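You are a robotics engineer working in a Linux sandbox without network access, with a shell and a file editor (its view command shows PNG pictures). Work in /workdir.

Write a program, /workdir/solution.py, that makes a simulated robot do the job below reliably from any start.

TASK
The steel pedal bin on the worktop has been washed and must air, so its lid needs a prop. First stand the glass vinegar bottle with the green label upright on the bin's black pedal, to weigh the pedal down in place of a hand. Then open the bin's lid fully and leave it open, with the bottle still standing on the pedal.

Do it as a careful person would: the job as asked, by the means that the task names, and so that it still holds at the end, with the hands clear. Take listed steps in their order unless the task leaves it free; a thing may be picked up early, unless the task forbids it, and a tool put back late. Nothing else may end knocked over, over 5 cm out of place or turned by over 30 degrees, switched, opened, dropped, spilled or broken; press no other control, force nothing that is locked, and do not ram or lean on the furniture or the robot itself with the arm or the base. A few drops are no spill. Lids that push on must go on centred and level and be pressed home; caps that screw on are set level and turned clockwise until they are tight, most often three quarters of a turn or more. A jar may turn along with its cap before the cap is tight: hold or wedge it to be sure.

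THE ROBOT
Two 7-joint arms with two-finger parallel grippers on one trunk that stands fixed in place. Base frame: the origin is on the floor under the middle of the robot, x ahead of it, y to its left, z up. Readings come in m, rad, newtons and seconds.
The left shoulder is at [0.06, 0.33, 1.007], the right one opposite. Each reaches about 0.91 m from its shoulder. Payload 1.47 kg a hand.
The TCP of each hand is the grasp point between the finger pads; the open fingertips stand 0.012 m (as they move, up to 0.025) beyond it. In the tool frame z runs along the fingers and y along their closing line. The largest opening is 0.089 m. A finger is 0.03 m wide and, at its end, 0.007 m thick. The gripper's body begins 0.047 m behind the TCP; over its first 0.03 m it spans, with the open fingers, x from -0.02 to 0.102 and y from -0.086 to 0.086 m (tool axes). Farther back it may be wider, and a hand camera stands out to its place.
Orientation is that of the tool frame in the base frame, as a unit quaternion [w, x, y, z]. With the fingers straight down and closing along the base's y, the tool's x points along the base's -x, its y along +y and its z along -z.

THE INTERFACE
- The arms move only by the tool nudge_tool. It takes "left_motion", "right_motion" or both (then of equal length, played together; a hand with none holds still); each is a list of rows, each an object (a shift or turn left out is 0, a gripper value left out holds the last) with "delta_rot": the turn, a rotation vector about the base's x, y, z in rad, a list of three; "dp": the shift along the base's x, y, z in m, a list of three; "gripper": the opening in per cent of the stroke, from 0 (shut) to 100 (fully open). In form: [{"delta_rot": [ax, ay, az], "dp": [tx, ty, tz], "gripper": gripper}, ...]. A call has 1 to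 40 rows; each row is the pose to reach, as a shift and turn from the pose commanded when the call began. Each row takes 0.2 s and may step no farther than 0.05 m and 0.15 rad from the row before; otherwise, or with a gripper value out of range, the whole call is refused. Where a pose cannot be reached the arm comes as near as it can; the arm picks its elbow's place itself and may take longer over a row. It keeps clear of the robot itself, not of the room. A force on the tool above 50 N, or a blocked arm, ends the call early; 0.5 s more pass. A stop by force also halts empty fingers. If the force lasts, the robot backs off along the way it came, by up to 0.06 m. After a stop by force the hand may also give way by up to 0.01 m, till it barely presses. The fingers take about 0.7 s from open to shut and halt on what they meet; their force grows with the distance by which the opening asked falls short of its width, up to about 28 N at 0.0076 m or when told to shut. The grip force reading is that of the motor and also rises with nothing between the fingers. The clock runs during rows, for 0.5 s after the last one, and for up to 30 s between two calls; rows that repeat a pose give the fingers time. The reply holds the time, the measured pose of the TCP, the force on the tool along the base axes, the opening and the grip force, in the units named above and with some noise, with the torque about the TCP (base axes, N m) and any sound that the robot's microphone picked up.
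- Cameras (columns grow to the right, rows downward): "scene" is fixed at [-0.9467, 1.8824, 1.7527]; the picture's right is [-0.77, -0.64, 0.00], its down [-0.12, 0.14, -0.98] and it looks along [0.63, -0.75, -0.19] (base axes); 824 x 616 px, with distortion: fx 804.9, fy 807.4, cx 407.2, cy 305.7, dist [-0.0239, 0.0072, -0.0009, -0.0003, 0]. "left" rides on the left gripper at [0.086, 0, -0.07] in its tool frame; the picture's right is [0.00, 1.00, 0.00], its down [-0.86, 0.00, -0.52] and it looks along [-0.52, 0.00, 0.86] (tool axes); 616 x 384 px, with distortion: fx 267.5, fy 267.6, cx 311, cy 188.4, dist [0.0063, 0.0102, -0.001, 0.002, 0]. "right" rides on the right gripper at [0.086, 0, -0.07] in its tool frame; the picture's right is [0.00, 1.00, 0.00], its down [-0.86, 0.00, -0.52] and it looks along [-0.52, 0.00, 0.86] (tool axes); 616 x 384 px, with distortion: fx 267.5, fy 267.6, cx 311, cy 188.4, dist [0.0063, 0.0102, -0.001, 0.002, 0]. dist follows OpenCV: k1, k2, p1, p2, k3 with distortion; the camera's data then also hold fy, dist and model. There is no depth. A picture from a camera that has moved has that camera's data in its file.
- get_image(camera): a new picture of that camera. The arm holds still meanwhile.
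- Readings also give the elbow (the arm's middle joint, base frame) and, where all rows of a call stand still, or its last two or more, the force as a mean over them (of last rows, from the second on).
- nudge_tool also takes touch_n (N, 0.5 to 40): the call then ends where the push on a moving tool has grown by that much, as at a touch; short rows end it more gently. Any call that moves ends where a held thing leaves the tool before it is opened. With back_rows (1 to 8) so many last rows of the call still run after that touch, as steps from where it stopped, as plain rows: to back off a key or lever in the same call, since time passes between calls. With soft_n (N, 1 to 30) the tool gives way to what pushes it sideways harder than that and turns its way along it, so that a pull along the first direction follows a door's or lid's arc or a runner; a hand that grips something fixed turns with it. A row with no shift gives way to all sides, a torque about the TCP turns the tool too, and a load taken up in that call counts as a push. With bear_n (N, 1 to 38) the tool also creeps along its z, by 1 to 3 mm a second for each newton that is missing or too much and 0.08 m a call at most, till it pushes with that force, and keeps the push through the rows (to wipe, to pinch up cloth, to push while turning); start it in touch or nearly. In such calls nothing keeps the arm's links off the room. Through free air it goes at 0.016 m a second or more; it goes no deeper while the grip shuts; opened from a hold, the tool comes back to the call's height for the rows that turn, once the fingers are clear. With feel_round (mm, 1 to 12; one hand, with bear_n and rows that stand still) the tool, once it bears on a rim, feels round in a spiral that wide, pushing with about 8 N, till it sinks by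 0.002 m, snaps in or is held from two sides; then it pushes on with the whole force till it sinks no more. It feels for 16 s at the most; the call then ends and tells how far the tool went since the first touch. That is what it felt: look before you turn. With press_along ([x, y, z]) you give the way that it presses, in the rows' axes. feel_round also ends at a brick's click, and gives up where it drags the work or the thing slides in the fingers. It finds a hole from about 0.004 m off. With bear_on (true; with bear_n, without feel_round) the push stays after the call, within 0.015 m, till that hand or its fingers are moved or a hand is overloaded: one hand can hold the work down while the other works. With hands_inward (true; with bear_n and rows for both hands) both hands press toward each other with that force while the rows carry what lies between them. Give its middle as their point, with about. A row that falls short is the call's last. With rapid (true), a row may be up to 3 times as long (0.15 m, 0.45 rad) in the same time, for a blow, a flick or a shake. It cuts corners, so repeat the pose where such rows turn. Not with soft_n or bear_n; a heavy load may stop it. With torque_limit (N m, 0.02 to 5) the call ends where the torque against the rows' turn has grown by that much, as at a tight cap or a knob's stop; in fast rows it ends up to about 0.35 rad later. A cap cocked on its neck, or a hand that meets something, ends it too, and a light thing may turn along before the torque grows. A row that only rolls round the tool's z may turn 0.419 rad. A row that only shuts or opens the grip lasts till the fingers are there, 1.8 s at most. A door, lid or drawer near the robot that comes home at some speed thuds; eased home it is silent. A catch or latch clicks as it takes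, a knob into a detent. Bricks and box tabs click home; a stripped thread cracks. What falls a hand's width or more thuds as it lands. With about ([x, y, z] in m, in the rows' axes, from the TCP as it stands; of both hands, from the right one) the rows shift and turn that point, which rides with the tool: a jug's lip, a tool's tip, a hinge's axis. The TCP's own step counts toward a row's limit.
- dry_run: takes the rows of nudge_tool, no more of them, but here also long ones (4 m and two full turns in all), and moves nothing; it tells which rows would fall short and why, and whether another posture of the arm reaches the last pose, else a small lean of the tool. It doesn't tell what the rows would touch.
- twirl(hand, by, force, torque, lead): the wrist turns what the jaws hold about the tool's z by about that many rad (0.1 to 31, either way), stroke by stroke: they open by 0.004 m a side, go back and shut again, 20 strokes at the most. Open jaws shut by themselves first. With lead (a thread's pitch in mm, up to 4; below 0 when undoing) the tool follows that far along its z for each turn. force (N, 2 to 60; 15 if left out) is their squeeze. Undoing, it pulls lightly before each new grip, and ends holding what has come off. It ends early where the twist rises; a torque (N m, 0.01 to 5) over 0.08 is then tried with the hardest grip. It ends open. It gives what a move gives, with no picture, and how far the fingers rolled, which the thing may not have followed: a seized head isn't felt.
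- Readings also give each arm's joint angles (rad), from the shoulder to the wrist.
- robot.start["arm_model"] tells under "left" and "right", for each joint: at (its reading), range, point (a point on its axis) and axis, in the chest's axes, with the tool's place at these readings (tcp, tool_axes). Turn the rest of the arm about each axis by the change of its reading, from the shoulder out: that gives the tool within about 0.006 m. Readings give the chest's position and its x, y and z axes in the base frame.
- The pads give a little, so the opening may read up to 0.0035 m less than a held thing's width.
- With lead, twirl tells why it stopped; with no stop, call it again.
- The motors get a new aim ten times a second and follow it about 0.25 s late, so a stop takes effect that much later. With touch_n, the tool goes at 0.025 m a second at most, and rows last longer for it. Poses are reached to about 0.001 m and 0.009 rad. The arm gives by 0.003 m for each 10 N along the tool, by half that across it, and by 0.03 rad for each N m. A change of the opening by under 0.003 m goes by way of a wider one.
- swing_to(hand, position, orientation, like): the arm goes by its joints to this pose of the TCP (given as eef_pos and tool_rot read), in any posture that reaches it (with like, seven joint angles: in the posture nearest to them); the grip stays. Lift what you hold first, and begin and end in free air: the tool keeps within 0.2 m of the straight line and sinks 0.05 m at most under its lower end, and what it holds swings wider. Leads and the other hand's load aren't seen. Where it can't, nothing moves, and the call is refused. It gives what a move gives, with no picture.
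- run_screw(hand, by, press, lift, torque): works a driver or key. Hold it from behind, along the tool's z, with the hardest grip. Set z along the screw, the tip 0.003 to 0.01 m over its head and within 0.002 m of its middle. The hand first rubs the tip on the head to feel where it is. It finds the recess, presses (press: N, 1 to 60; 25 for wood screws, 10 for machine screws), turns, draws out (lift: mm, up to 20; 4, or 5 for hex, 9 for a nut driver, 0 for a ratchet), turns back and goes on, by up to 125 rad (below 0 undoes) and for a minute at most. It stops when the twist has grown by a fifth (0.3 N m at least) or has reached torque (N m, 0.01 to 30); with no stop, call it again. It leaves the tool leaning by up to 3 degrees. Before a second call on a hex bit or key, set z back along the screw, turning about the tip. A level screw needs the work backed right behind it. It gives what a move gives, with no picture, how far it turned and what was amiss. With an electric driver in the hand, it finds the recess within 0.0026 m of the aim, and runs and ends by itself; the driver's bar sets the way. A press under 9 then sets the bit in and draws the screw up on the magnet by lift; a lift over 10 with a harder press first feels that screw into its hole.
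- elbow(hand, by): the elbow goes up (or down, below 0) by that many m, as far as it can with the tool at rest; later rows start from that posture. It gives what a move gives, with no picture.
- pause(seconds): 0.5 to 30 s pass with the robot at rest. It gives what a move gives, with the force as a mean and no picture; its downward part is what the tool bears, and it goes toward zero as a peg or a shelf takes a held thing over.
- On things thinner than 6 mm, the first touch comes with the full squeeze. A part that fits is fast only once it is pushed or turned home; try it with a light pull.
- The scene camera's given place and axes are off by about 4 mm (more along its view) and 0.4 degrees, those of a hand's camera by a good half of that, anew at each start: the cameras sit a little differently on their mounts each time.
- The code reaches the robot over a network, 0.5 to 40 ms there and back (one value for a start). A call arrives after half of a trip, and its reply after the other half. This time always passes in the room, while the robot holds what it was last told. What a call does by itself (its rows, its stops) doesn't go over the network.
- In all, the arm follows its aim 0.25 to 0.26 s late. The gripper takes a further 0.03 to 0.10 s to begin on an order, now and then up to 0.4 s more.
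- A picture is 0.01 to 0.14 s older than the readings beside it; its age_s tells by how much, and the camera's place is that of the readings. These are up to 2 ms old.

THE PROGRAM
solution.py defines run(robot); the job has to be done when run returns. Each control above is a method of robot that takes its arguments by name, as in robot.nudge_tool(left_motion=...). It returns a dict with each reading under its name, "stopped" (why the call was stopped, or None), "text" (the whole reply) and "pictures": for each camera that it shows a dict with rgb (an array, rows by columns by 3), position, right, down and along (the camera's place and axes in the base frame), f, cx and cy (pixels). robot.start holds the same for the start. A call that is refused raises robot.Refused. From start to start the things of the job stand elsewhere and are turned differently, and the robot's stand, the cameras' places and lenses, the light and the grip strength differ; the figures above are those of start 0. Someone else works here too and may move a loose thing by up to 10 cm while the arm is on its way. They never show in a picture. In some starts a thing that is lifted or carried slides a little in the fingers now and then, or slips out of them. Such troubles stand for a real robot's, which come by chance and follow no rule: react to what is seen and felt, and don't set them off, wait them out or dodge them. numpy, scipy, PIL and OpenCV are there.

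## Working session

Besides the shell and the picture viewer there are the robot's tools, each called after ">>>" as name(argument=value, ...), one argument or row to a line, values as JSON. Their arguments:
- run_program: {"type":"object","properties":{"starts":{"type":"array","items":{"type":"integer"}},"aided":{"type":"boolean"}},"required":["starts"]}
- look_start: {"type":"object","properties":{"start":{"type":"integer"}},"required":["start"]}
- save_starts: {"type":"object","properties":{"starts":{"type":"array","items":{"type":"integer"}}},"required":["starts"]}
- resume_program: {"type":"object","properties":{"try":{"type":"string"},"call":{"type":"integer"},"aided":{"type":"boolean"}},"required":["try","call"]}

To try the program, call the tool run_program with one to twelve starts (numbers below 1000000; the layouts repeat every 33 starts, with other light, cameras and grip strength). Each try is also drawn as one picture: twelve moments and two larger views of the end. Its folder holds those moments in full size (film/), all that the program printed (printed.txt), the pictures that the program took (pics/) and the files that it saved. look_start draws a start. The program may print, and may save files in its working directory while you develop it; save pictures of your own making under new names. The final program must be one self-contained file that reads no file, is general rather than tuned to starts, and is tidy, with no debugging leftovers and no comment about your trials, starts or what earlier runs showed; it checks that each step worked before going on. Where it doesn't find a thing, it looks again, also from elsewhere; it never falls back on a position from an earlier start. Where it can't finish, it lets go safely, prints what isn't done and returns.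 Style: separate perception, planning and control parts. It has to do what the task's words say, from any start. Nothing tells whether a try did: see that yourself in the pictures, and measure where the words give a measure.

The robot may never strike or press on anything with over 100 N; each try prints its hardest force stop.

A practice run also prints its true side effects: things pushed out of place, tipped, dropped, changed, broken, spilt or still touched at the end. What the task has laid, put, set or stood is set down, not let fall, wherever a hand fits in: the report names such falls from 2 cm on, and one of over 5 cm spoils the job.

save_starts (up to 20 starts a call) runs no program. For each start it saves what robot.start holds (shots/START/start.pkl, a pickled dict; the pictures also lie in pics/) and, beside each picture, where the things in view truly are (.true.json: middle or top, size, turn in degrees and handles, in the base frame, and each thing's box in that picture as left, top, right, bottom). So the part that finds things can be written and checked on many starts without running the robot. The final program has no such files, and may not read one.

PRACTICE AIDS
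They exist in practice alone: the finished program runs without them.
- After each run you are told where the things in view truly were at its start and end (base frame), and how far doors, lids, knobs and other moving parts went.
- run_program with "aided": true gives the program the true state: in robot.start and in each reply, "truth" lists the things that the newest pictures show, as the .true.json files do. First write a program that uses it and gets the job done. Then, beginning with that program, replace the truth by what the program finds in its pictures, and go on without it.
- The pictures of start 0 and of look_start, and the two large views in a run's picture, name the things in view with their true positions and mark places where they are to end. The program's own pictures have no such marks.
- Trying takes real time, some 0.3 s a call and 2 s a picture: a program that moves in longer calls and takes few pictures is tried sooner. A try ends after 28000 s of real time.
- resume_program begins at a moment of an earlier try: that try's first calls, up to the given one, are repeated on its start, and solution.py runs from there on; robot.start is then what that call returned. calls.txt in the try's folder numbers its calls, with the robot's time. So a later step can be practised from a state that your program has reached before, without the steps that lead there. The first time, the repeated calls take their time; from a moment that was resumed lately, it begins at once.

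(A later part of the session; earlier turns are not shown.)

View /workdir/pics/sheet0.png

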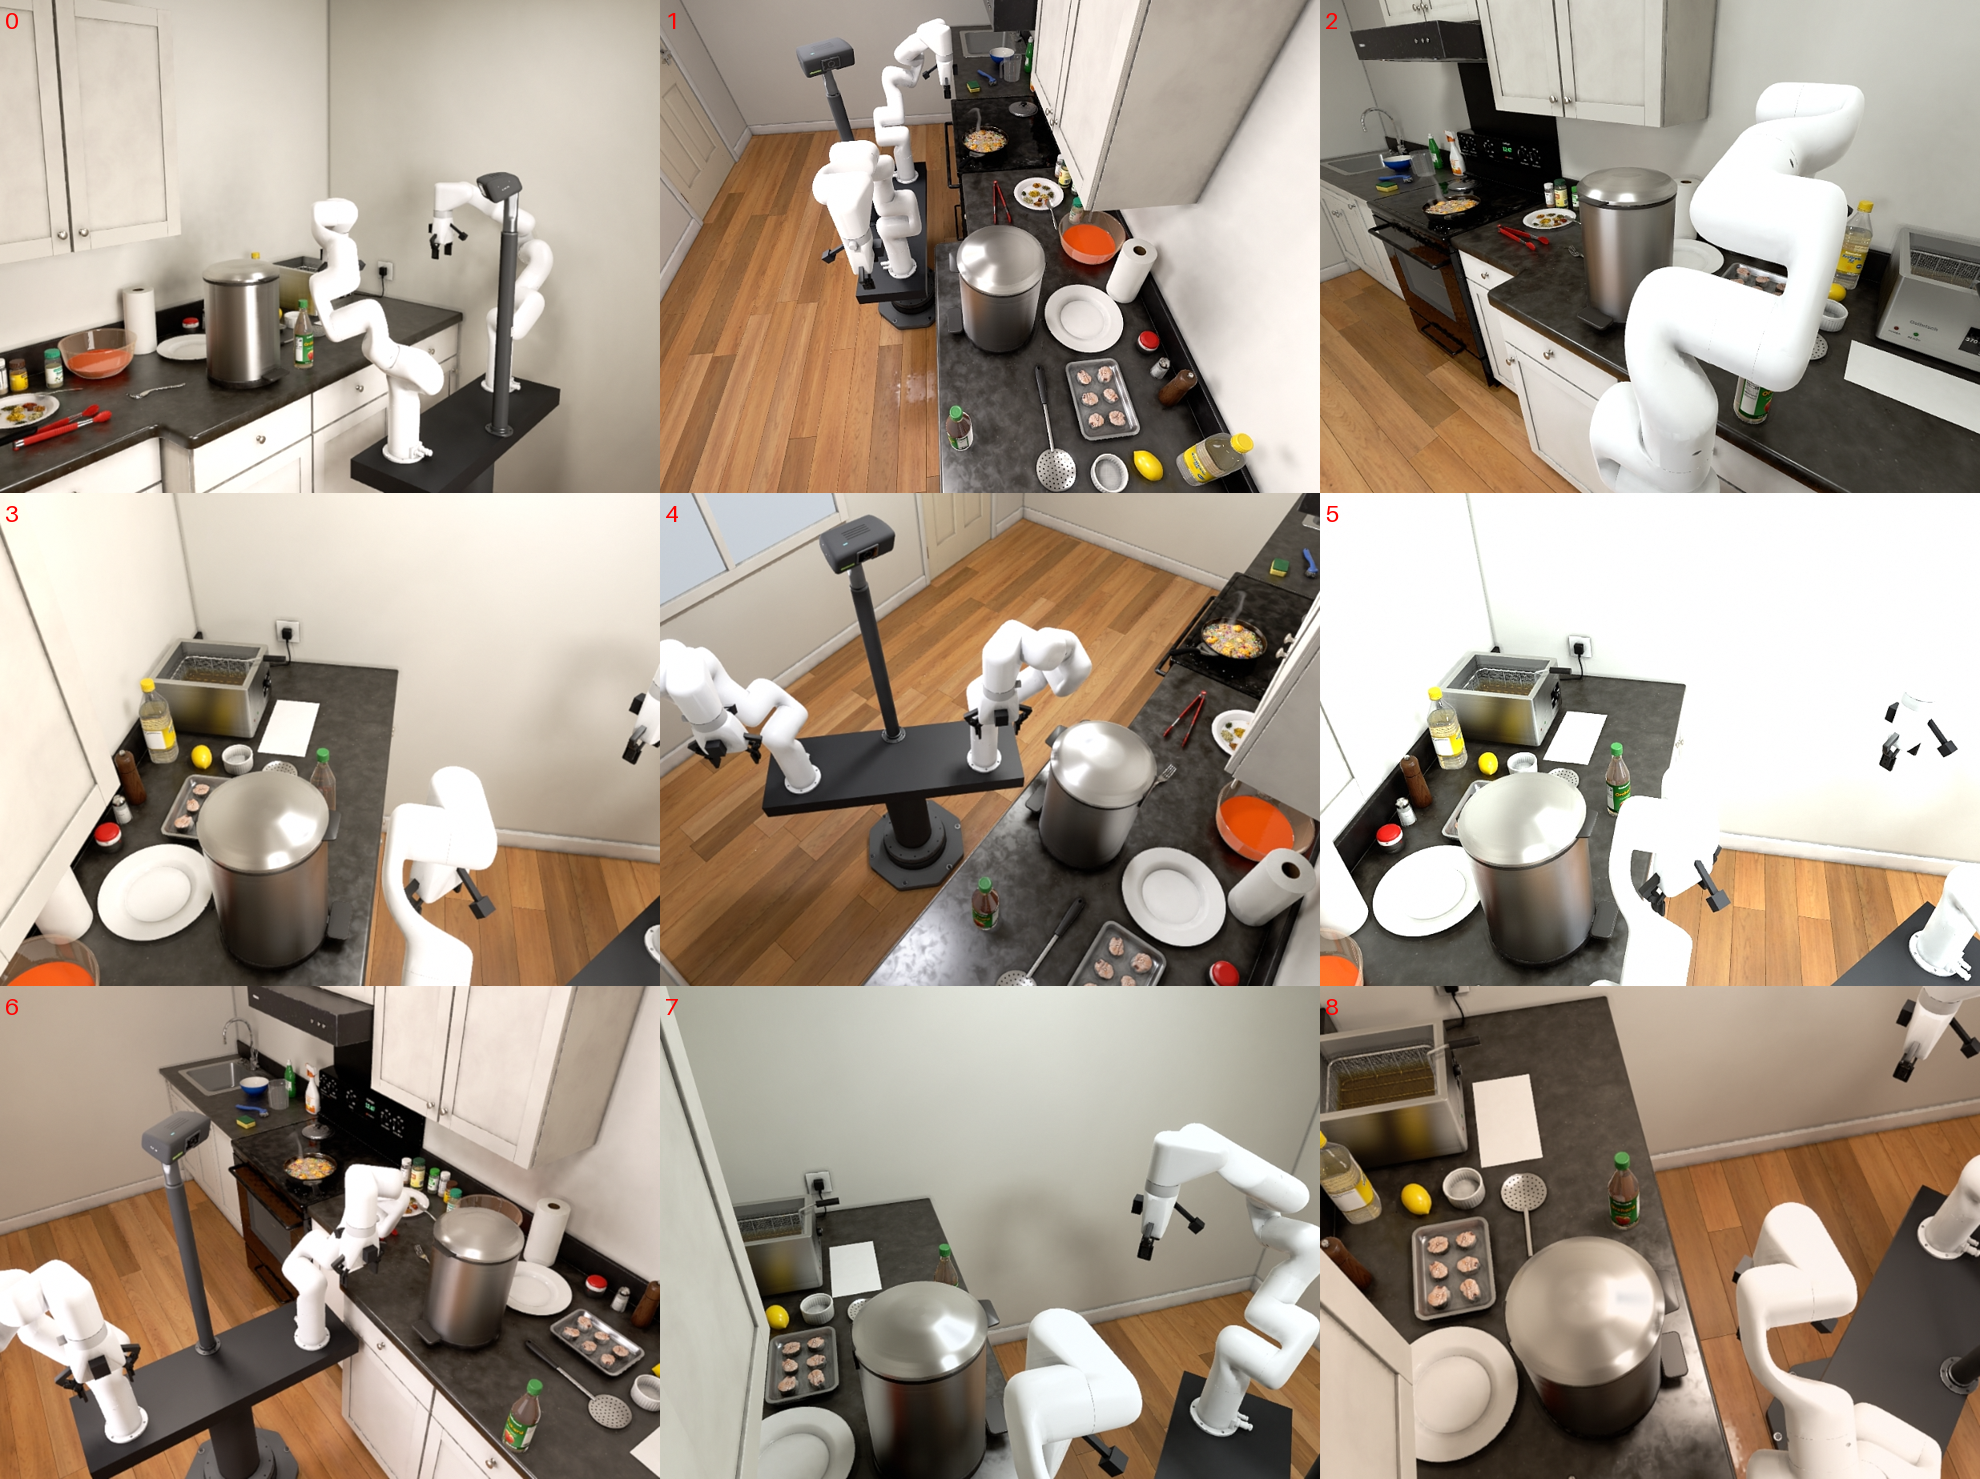

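View /workdir/pics/sheet1.png

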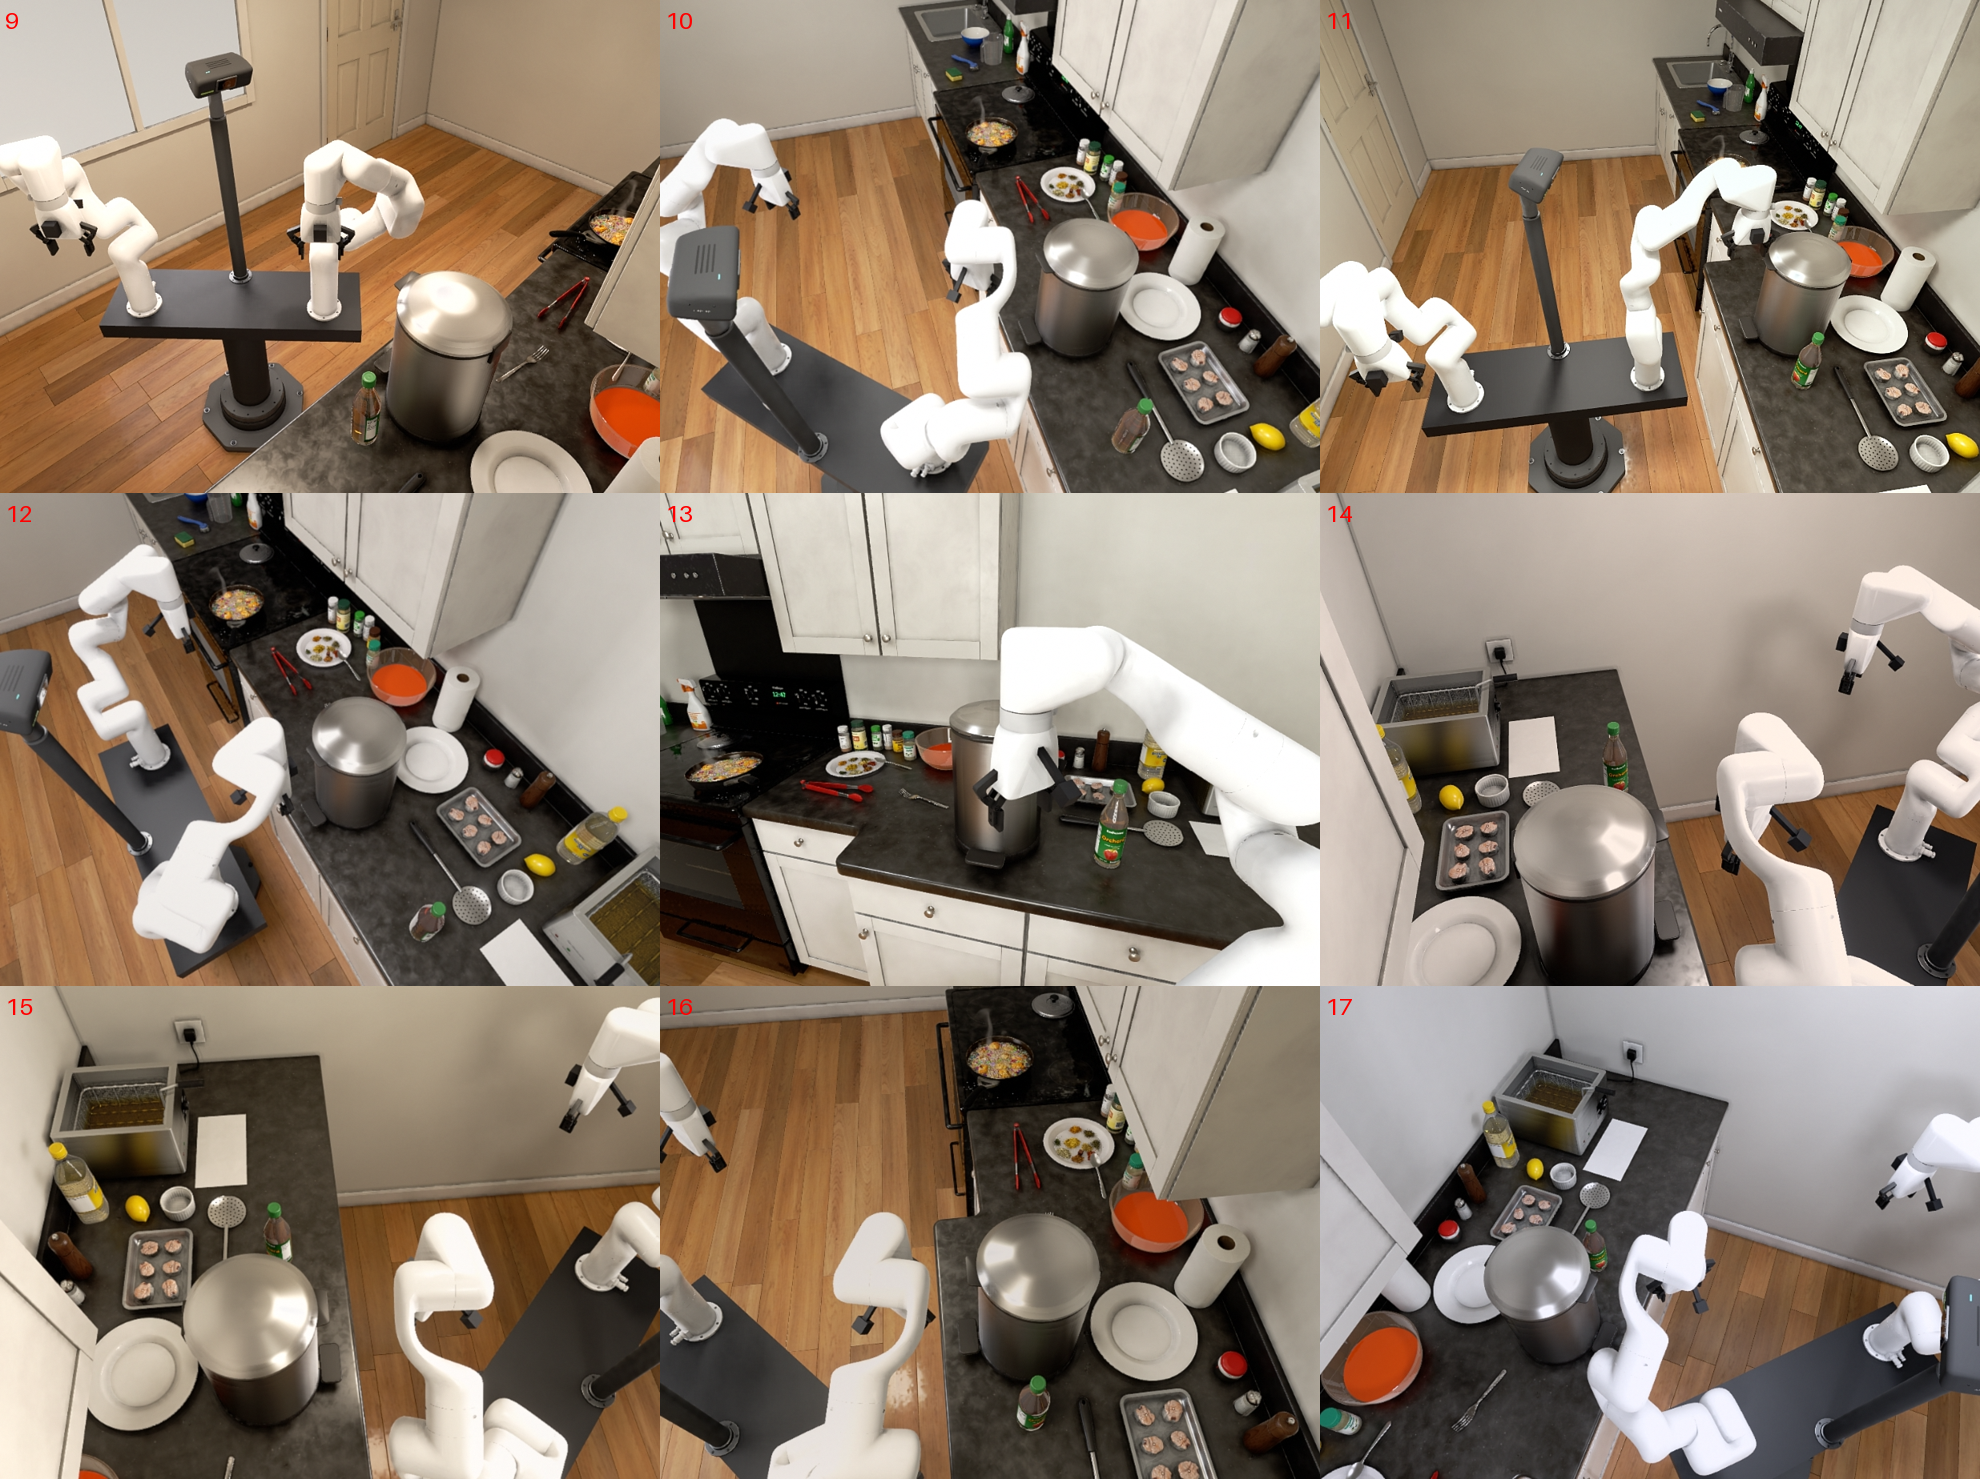

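View /workdir/pics/sheet2.png

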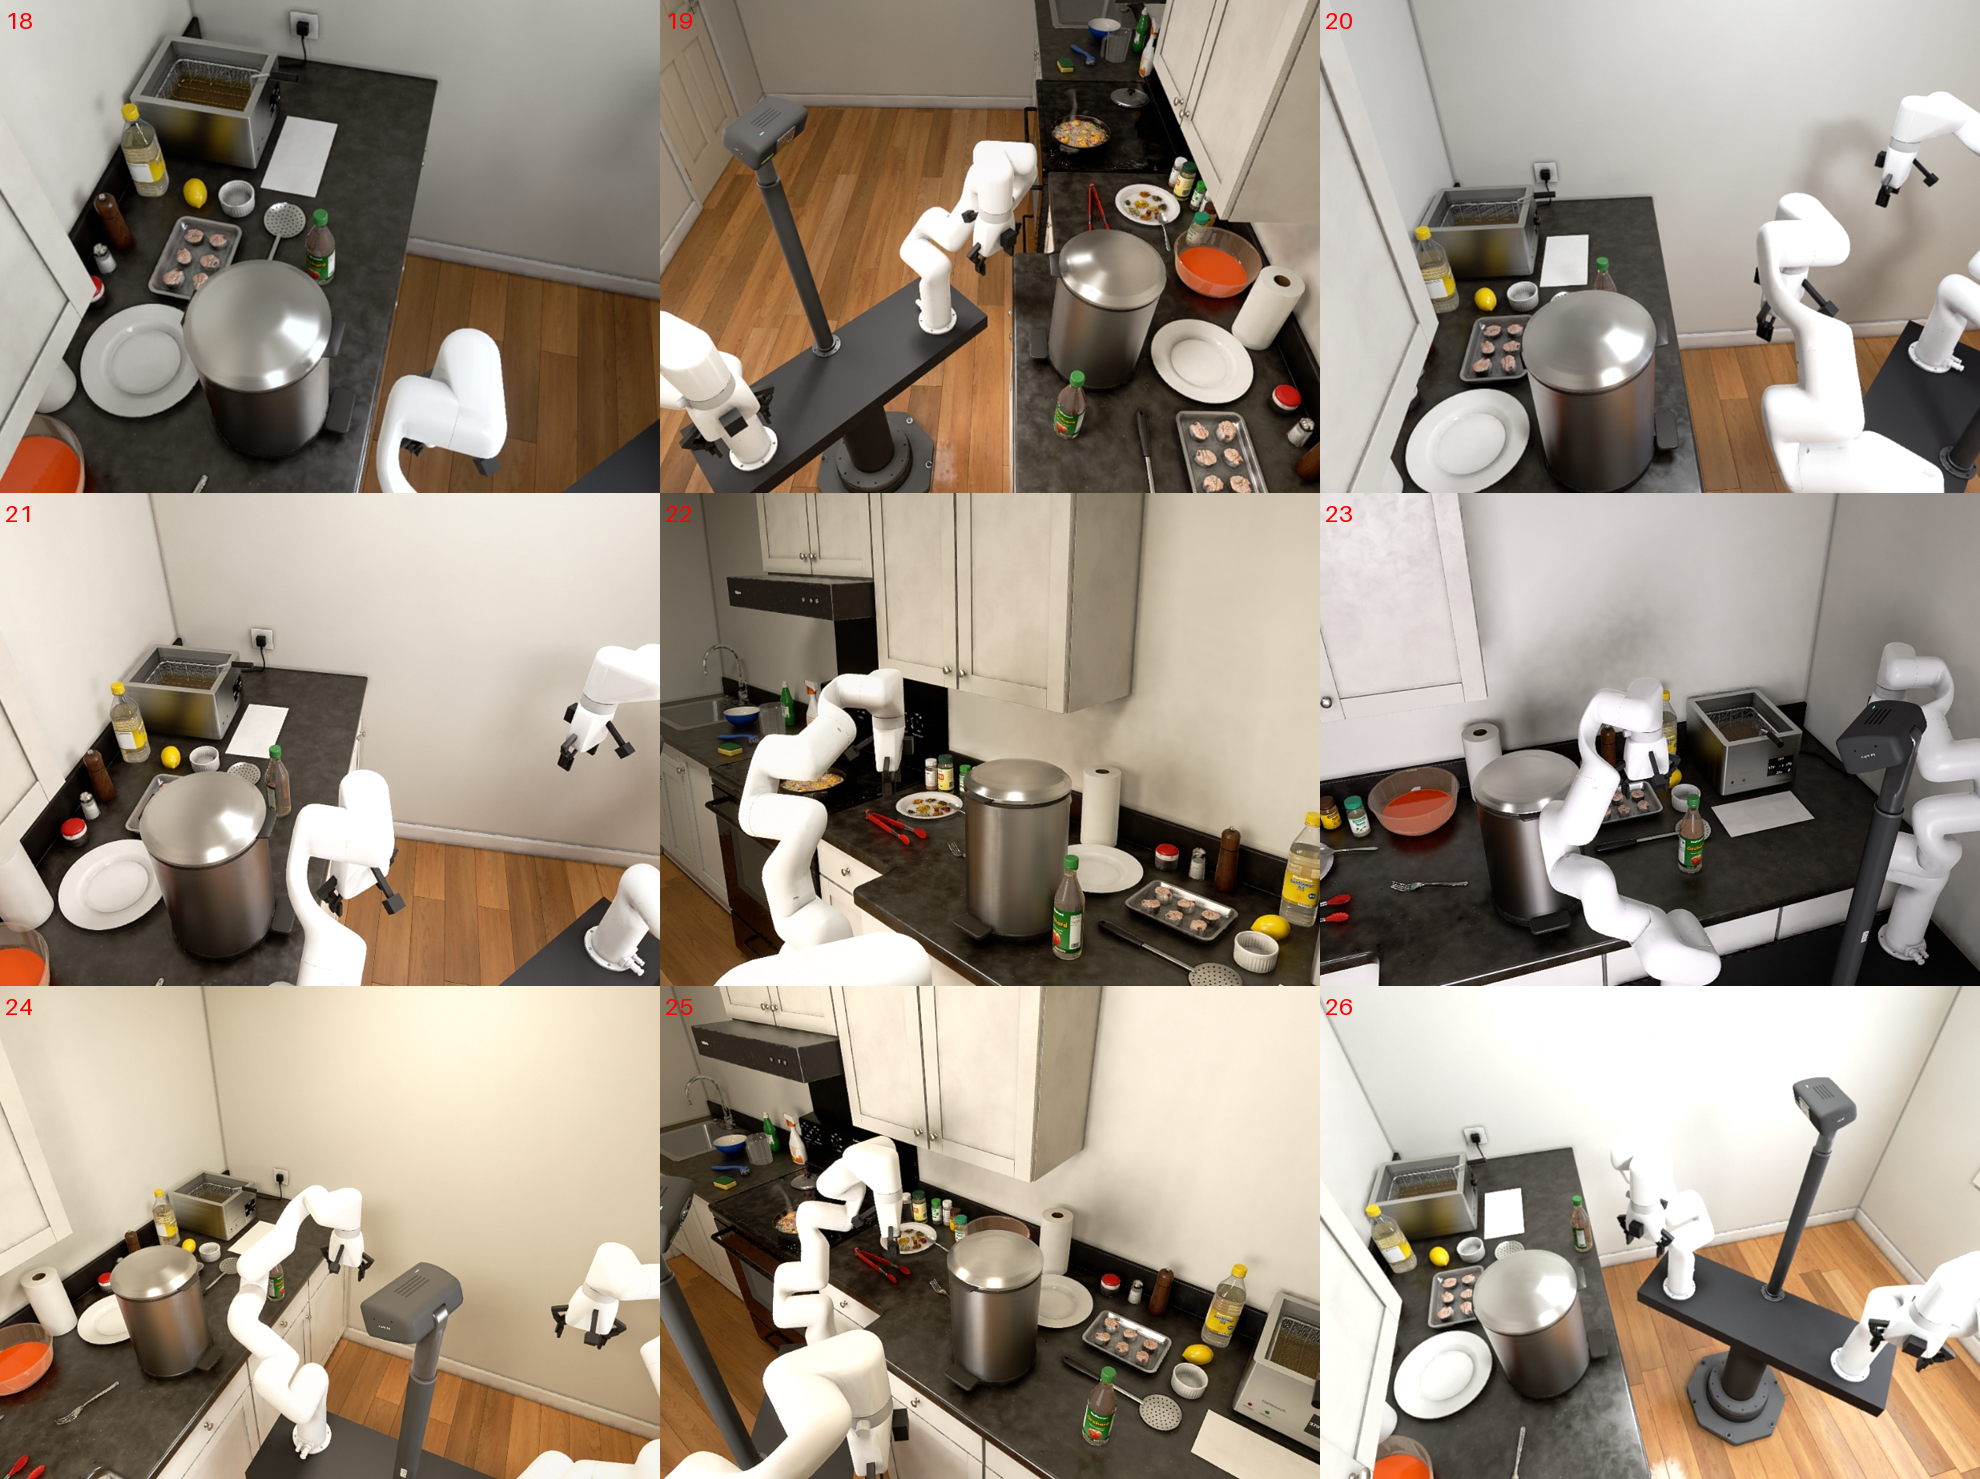

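View /workdir/pics/sheet3.png

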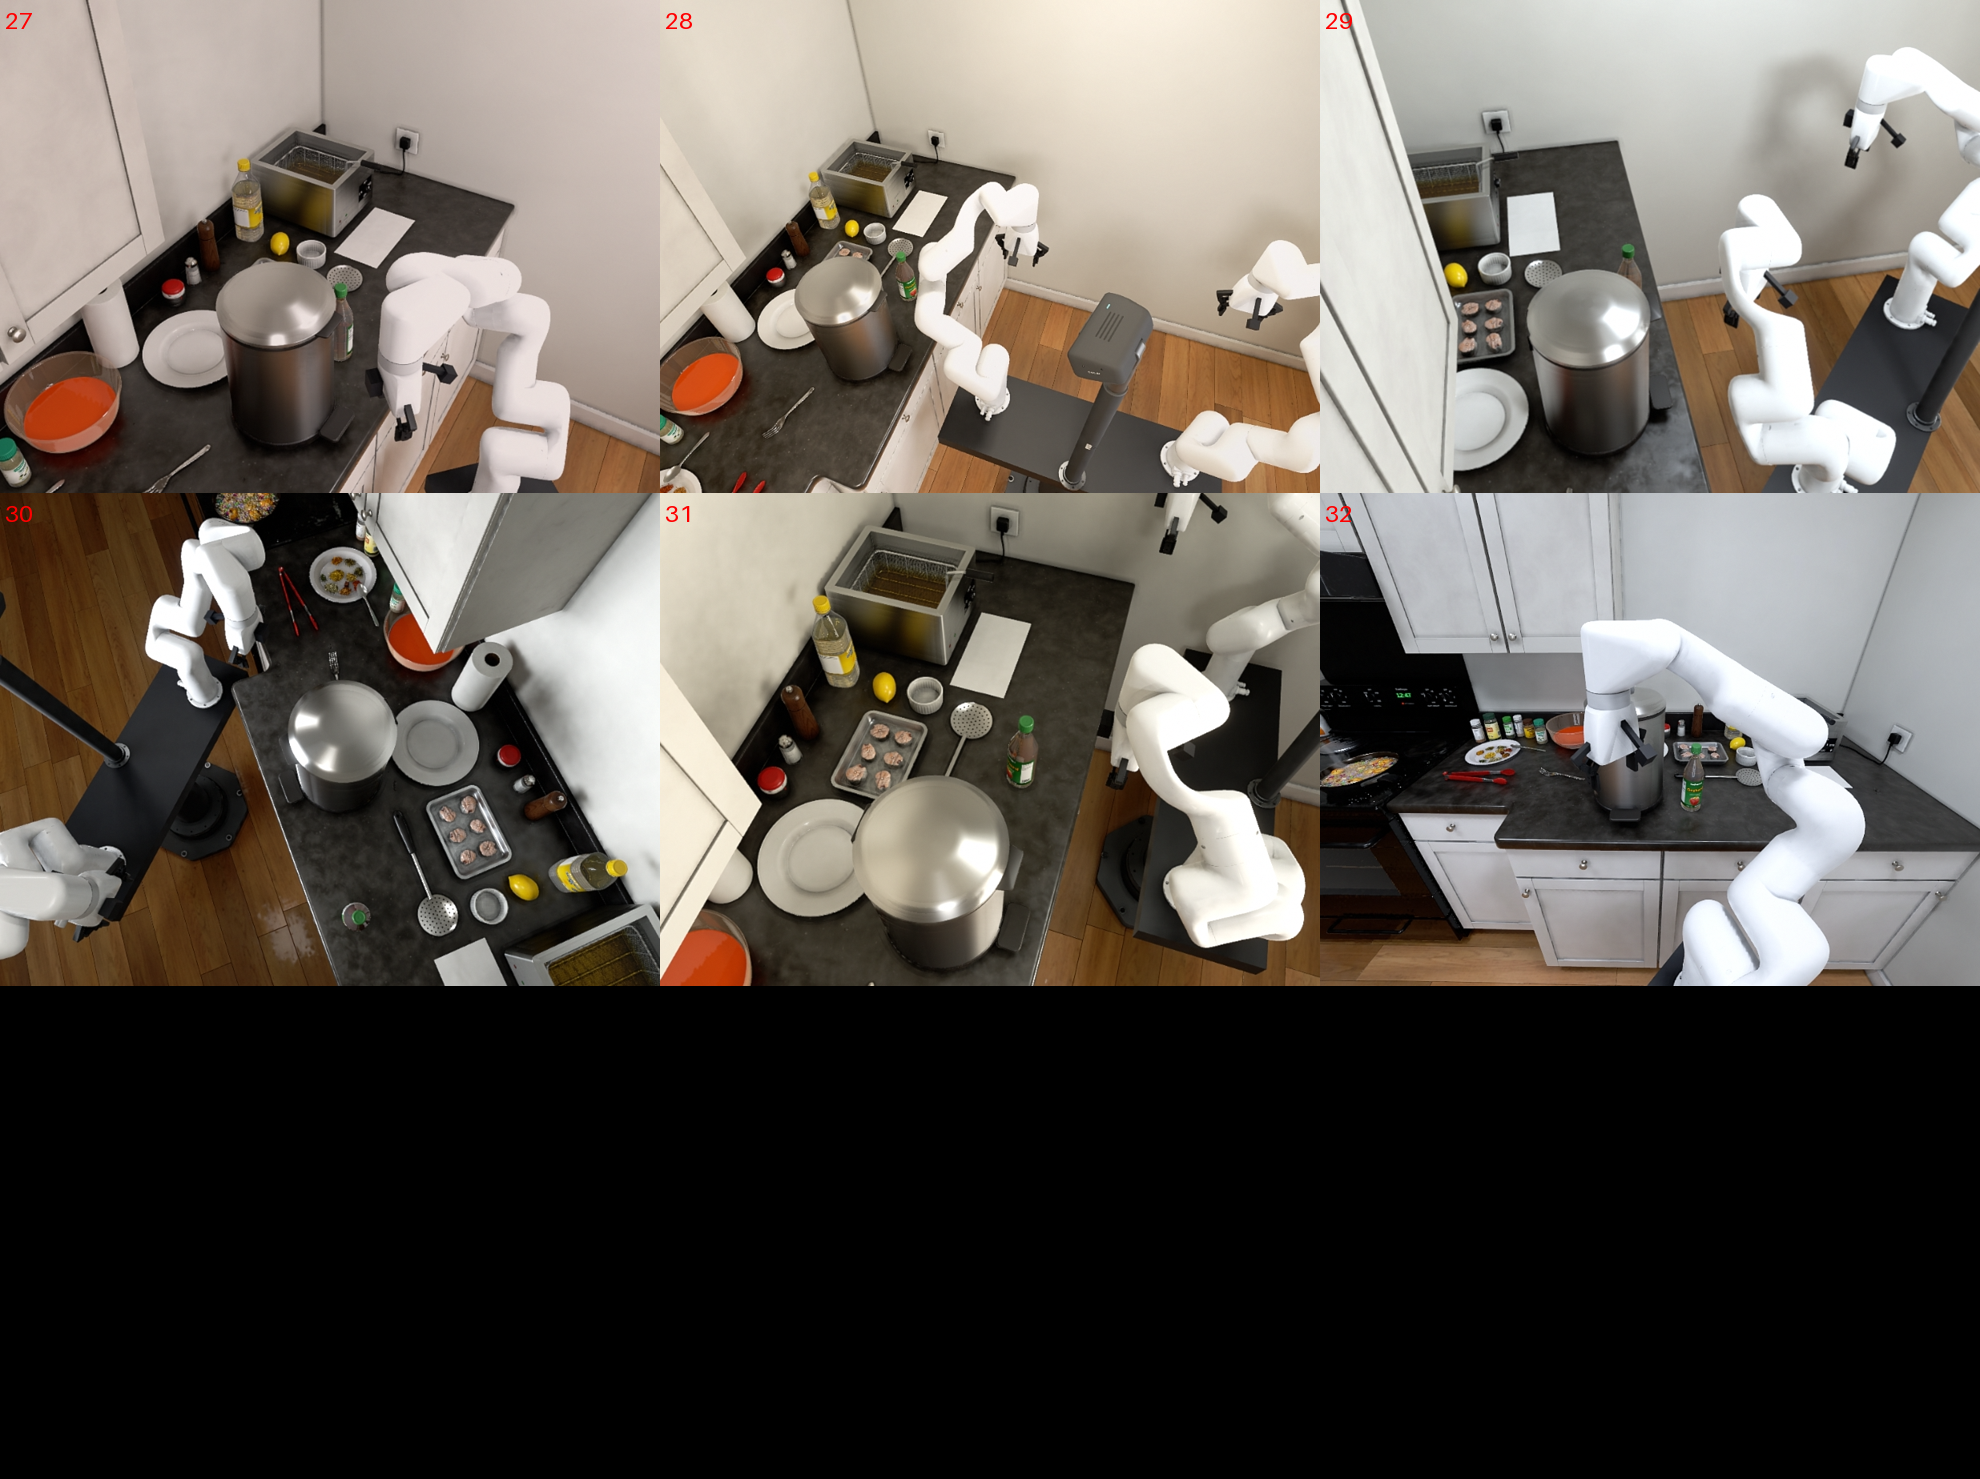

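```bash
cd /workdir; python3 -c "
from PIL import Image,ImageDraw
import json
W=Image.new('RGB',(1800,1400))
for i,s in enumerate([22,25,31,13,27,18]):
    T={t['name']:t for t in json.load(open(f'shots/{s}/pics/000_scene.true.json'))['things']}
    b=T['pedal bin']['box'];cx=(b[0]+b[2])/2;cy=(b[1]+b[3])/2
    im=Image.open(f'shots/{s}/pics/000_scene.png').crop((cx-130,cy-160,cx+130,cy+143)).resize((600,700),Image.LANCZOS)
    W.paste(im,(i%3*600,i//3*700))
W.save('pics/zoom.png')
"
```

```text
(no output)
```

View /workdir/pics/zoom.png

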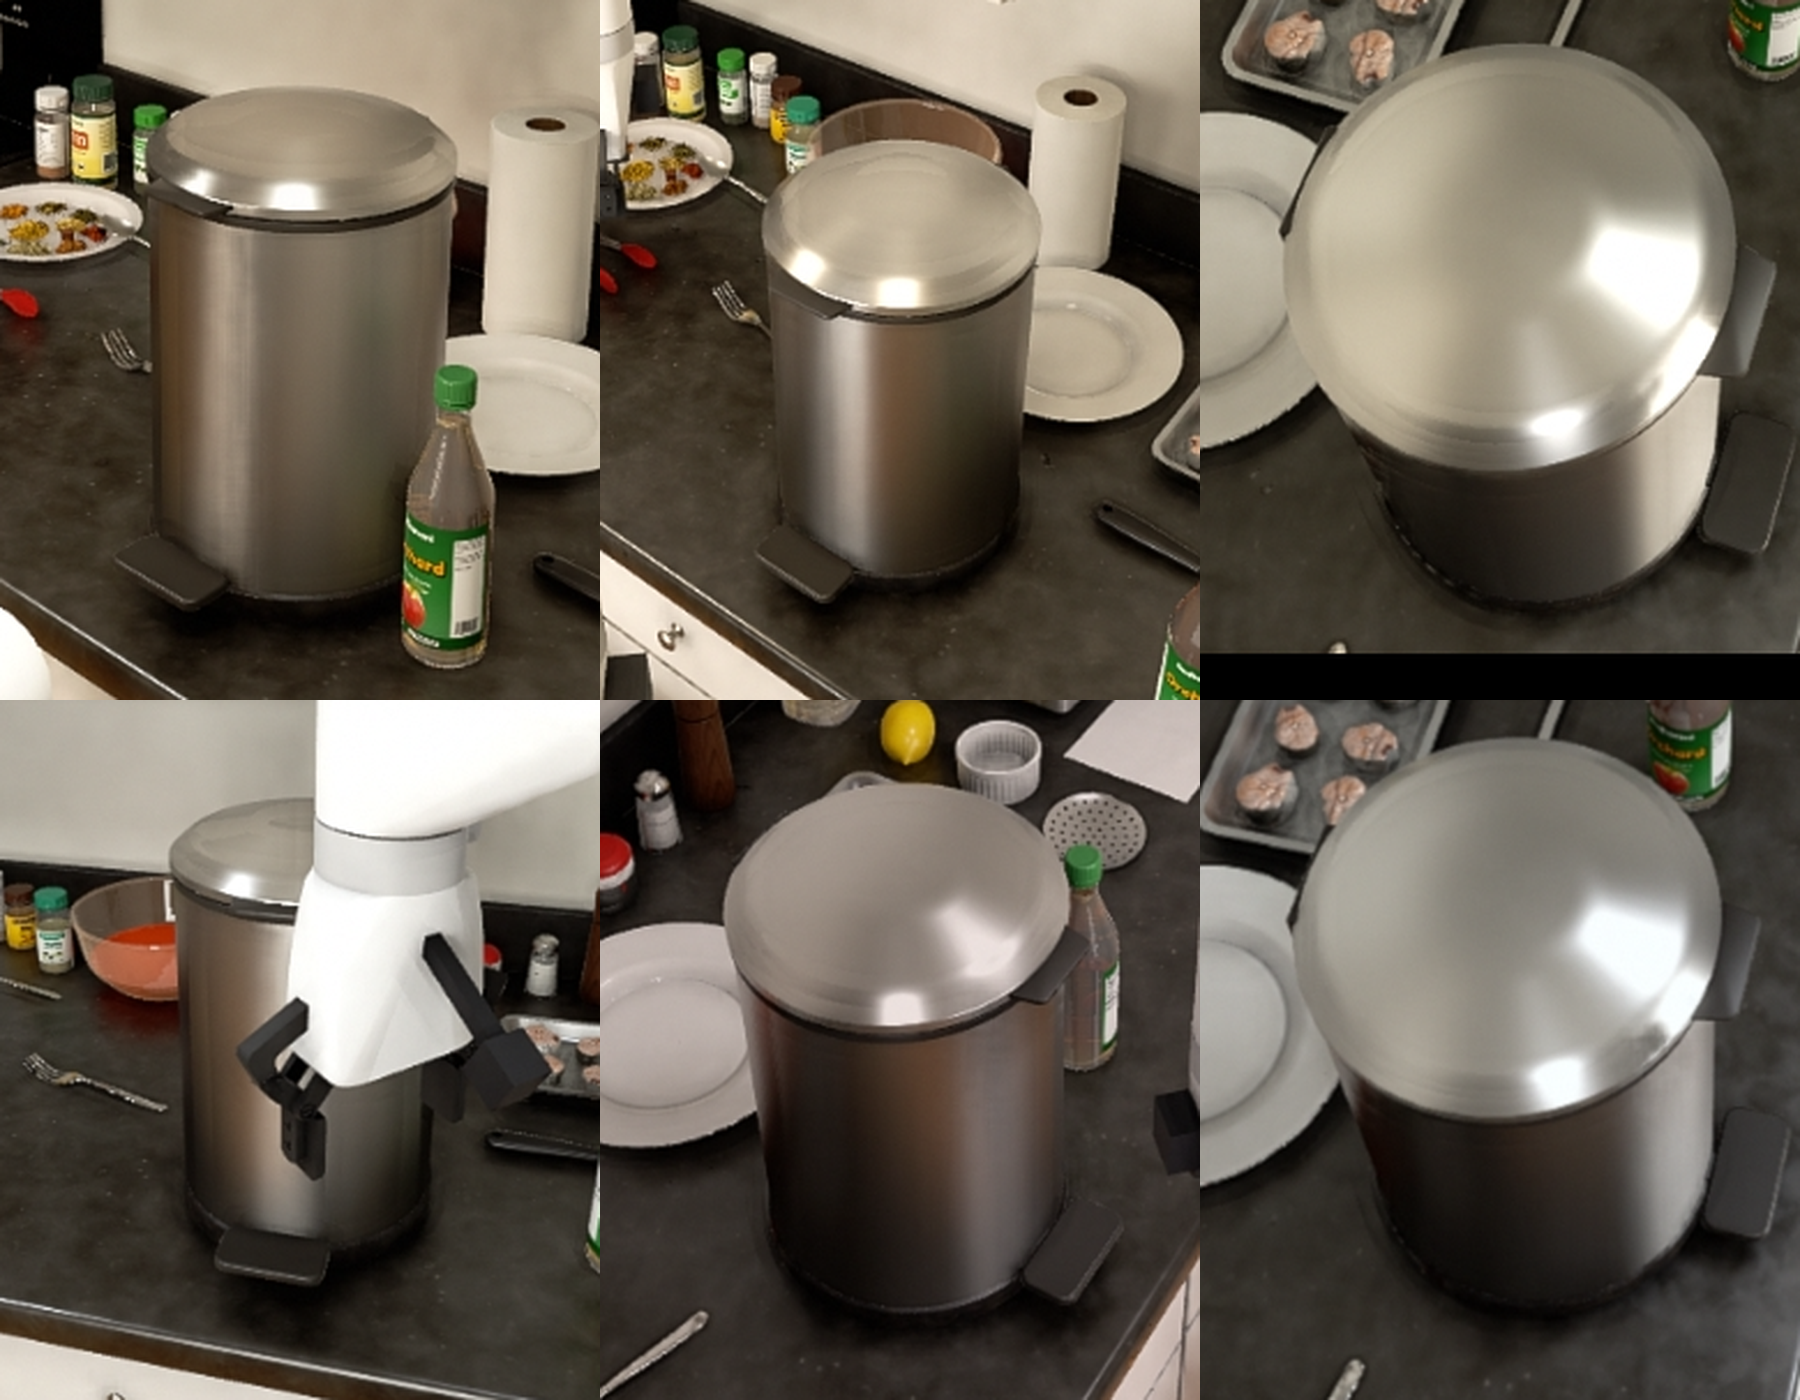

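```bash
cd /workdir; mkdir -p dev; cat > dev/xlib.py <<'E'
import numpy as np, pickle, time
from scipy.spatial.transform import Rotation as Rot
np.set_printoptions(precision=4, suppress=True, linewidth=200)
def qR(q): return Rot.from_quat([q[1],q[2],q[3],q[0]]).as_matrix()
def Rq(R):
    q=Rot.from_matrix(R).as_quat(); return [float(q[3]),float(q[0]),float(q[1]),float(q[2])]
def toolR(yaw,pitch,cam_up):
    y,p=np.radians(yaw),np.radians(pitch)
    z=np.array([np.cos(y)*np.cos(p),np.sin(y)*np.cos(p),-np.sin(p)])
    x=np.array([np.cos(y)*np.sin(p),np.sin(y)*np.sin(p),np.cos(p)])*(1 if cam_up else -1)
    return np.column_stack([x,np.cross(z,x),z])
class X:
    def __init__(s,robot,h):
        s.r=robot;s.h=h;s.last=robot.start;s.sync();s.n=0
    def sync(s):
        s.p=np.array(s.last[s.h+'_eef_pos']);s.R=qR(s.last[s.h+'_tool_rot'])
    def rows(s,p,R,step,rs,grip=None):
        d=np.array(p)-s.p;w=Rot.from_matrix(R@s.R.T).as_rotvec()
        n=int(max(1,np.ceil(np.linalg.norm(d)/step),np.ceil(np.linalg.norm(w)/rs)));n=min(n,40)
        out=[dict(dp=(d*k/n).tolist(),delta_rot=(w*k/n).tolist()) for k in range(1,n+1)]
        if grip is not None:
            for o in out:o['gripper']=grip
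        return out
    def go(s,p=None,R=None,step=.03,rs=.12,grip=None,hold=0,**kw):
        p=s.p if p is None else np.array(p,float);R=s.R if R is None else R
        rows=s.rows(p,R,step,rs,grip);rows=(rows+[rows[-1]]*hold)[:40]
        s.last=s.r.nudge_tool(**{s.h+'_motion':rows},**kw)
        if s.last['stopped']: s.sync()
        else: s.p,s.R=p,R
        s.show();return s.last
    def show(s):
        l=s.last;h=s.h
        print('t',l['time_s'],'p',l[h+'_eef_pos'],'F',l[h+'_contact_force'],'T',l[h+'_wrist_torque'],'w',l[h+'_gripper_width'],l[h+'_finger_force'],'q',l[h+'_joint angles'],l['stopped'])
    def pic(s,c):
        r=s.r.get_image(camera=c);s.n+=1
        return r
    def truth(s,r):
        for t in r.get('truth',[]):
            if t['name'] in('condiment bottle','pedal','pedal bin lid','pedal bin'): print('    ',t['name'],{k:t[k] for k in('centre','tilt','now') if k in t})
E
cat > dev/e1.py <<'E'
def run(robot):
    x=X(robot,'left')
    print([k for k in robot.start], dir(robot))
    print(robot.start['truth'])
    d=robot.dry_run(left_motion=x.rows([.33,.33,1.25],toolR(0,45,False),.03,.12));print(d)
    d=robot.dry_run(left_motion=x.rows([.33,.33,1.05],toolR(0,0,True),.03,.12));print(d)
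    r=x.go([.33,.40,1.25]);print(r['text'],list(r),list(r.get('pictures',{})))
    x.go([.36,.5,1.12]);r=x.pic('left');print(r['text'],list(r));x.truth(r)
    x.go([.36,.5,1.05],toolR(0,75,False));x.pic('left')
    x.go([.33,.5,1.20],toolR(0,60,False));x.pic('left')
    x.go([.36,.5,1.36],toolR(0,70,False));x.pic('left')
    x.go([.40,.33,1.24],toolR(0,50,False));x.pic('left')
    x.go([.40,.315,1.14],toolR(0,60,False));x.pic('left')
    x.pic('scene')
E
cat dev/xlib.py dev/e1.py > solution.py
```

```text
(no output)
```

>>> run_program(
  starts=[0],
  aided=true,
)

```text
start 0: the program ran to its end; ended at 11 s after 16 calls; force stops 0; side effects: none; picture: runs/003_start0/film.png
truly, at the start (base frame, m): condiment bottle middle [0.488, 0.315, 1.03], turned -80.0 degrees; pedal middle [0.44, 0.5, 0.953], turned to -0.0 degrees (shut 0.0, open 6.0); pedal bin lid middle [0.589, 0.5, 1.277], turned to -0.0 degrees (shut 0.0, open 94.0); lid middle [0.488, 0.315, 1.141], turned -80.0 degrees; pedal bin middle [0.59, 0.5, 1.086], turned -90.0 degrees
truly, at the end (base frame, m): condiment bottle middle [0.488, 0.315, 1.03], turned -80.0 degrees; pedal middle [0.44, 0.5, 0.953], turned to -0.0 degrees (shut 0.0, open 6.0); pedal bin lid middle [0.589, 0.5, 1.277], turned to -0.0 degrees (shut 0.0, open 94.0); lid middle [0.488, 0.315, 1.141], turned -80.0 degrees; pedal bin middle [0.59, 0.5, 1.086], turned -90.0 degrees; skimmer middle [0.69, 0.15, 0.923], turned -92.0 degrees; middle drawer middle [0.577, 0.136, 0.772], slid to 0.0 (shut 0.0, open 0.38)
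truly, parts that move: pedal turns from 0 (shut) to 6 (open) degrees: -0 at the start, -0 to -0 on the way, -0 at the end; pedal bin lid turns from 0 (shut) to 94 (open) degrees: -0 at the start, -0 to -0 on the way, -0 at the end; utensil drawer slides from 0 (shut) to 380 (open) mm: 0 at the start, 0 to 0 on the way, 0 at the end; middle drawer slides from 0 (shut) to 380 (open) mm: 0 at the start, 0 to 0 on the way, 0 at the end
.489, -0.92, -0.588, 1.555, -0.634, 2.304, -2.496] None
time_s: 1.2
left_eef_pos: [0.3306, 0.4012, 1.2488]
left_tool_rot: [0.0, 0.0, 1.0, -0.002]
left_contact_force: [0.3, -0.7, -0.2]
left_wrist_torque: [-0.03, -0.01, 0.0]
left_gripper_width: 0.0889
left_finger_force: 0.0
left_joint angles: [1.489, -0.92, -0.588, 1.555, -0.634, 2.304, -2.496]
left_elbow: [0.0715, 0.5356, 1.2186]
right_eef_pos: [0.327, -0.3301, 1.2293]
right_tool_rot: [0.0, 0.0, 1.0, 0.0]
right_contact_force: [0.2, -0.6, -0.2]
right_wrist_torque: [0.0, 0.02, -0.03]
right_gripper_width: 0.0889
right_finger_force: 0.0
right_joint angles: [1.054, -0.702, -0.497, 1.731, -0.349, 2.025, -2.639]
right_elbow: [0.0084, -0.4752, 1.2606]
left joints allow a turn about the tool's z of: [1.047, -6.283]
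chest position: [0.0, -0.0001, 1.007]
chest axes: [[1.0, 0.0, 0.0], [0.0, 1.0, 0.0001], [0.0, -0.0001, 1.0]] ['stopped', 'text', 'time_s', 'left_eef_pos', 'left_tool_rot', 'left_contact_force', 'left_wrist_torque', 'left_gripper_width', 'left_finger_force', 'left_joint angles', 'left_elbow', 'right_eef_pos', 'right_tool_rot', 'right_contact_force', 'right_wrist_torque', 'right_gripper_width', 'right_finger_force', 'right_joint angles', 'right_elbow', "left joints allow a turn about the tool's z of", 'chest position', 'chest axes', 'truth', 'pictures'] []
t 2.9 p [0.361, 0.5001, 1.1185] F [0.7, -0.5, 0.4] T [0.01, -0.02, 0.04] w 0.0889 0.1 q [1.401, -1.3, -0.724, 1.902, -0.916, 2.208, -2.634] None
taken ['stopped', 'text', 'taken', 'truth', 'pictures']
     condiment bottle {'centre': [0.488, 0.315, 1.03], 'tilt': 0}
     pedal {'centre': [0.44, 0.5, 0.953], 'now': -0.0}
     pedal bin lid {'centre': [0.589, 0.5, 1.277], 'now': -0.0}
     pedal bin {'centre': [0.59, 0.5, 1.086], 'tilt': 0}
t 4.0 p [0.3609, 0.5009, 1.0483] F [0.0, 0.6, -0.3] T [-0.02, 0.01, 0.04] w 0.0889 0.1 q [1.244, -1.655, -0.7, 2.311, -1.119, 2.016, -2.632] None
t 5.9 p [0.33, 0.4994, 1.2009] F [-0.3, 0.0, -0.4] T [-0.01, 0.04, 0.03] w 0.0889 0.1 q [1.248, -1.497, -0.389, 2.084, -1.0, 2.002, -2.665] None
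t 7.8 p [0.3606, 0.4977, 1.3608] F [-0.6, 0.3, 0.6] T [0.0, 0.02, -0.02] w 0.0889 0.1 q [1.429, -0.78, -0.55, 1.119, -0.915, 2.25, -2.923] None
t 9.9 p [0.3996, 0.3292, 1.2399] F [-0.2, 0.4, -0.1] T [0.02, -0.02, 0.0] w 0.0889 0.0 q [1.428, -1.206, -0.396, 2.152, -1.035, 1.698, -2.307] None
t 11.2 p [0.4005, 0.3161, 1.1403] F [0.6, 1.1, -0.1] T [-0.03, 0.01, 0.0] w 0.0889 0.2 q [1.426, -1.276, -0.534, 2.335, -1.005, 1.67, -2.238] None
```

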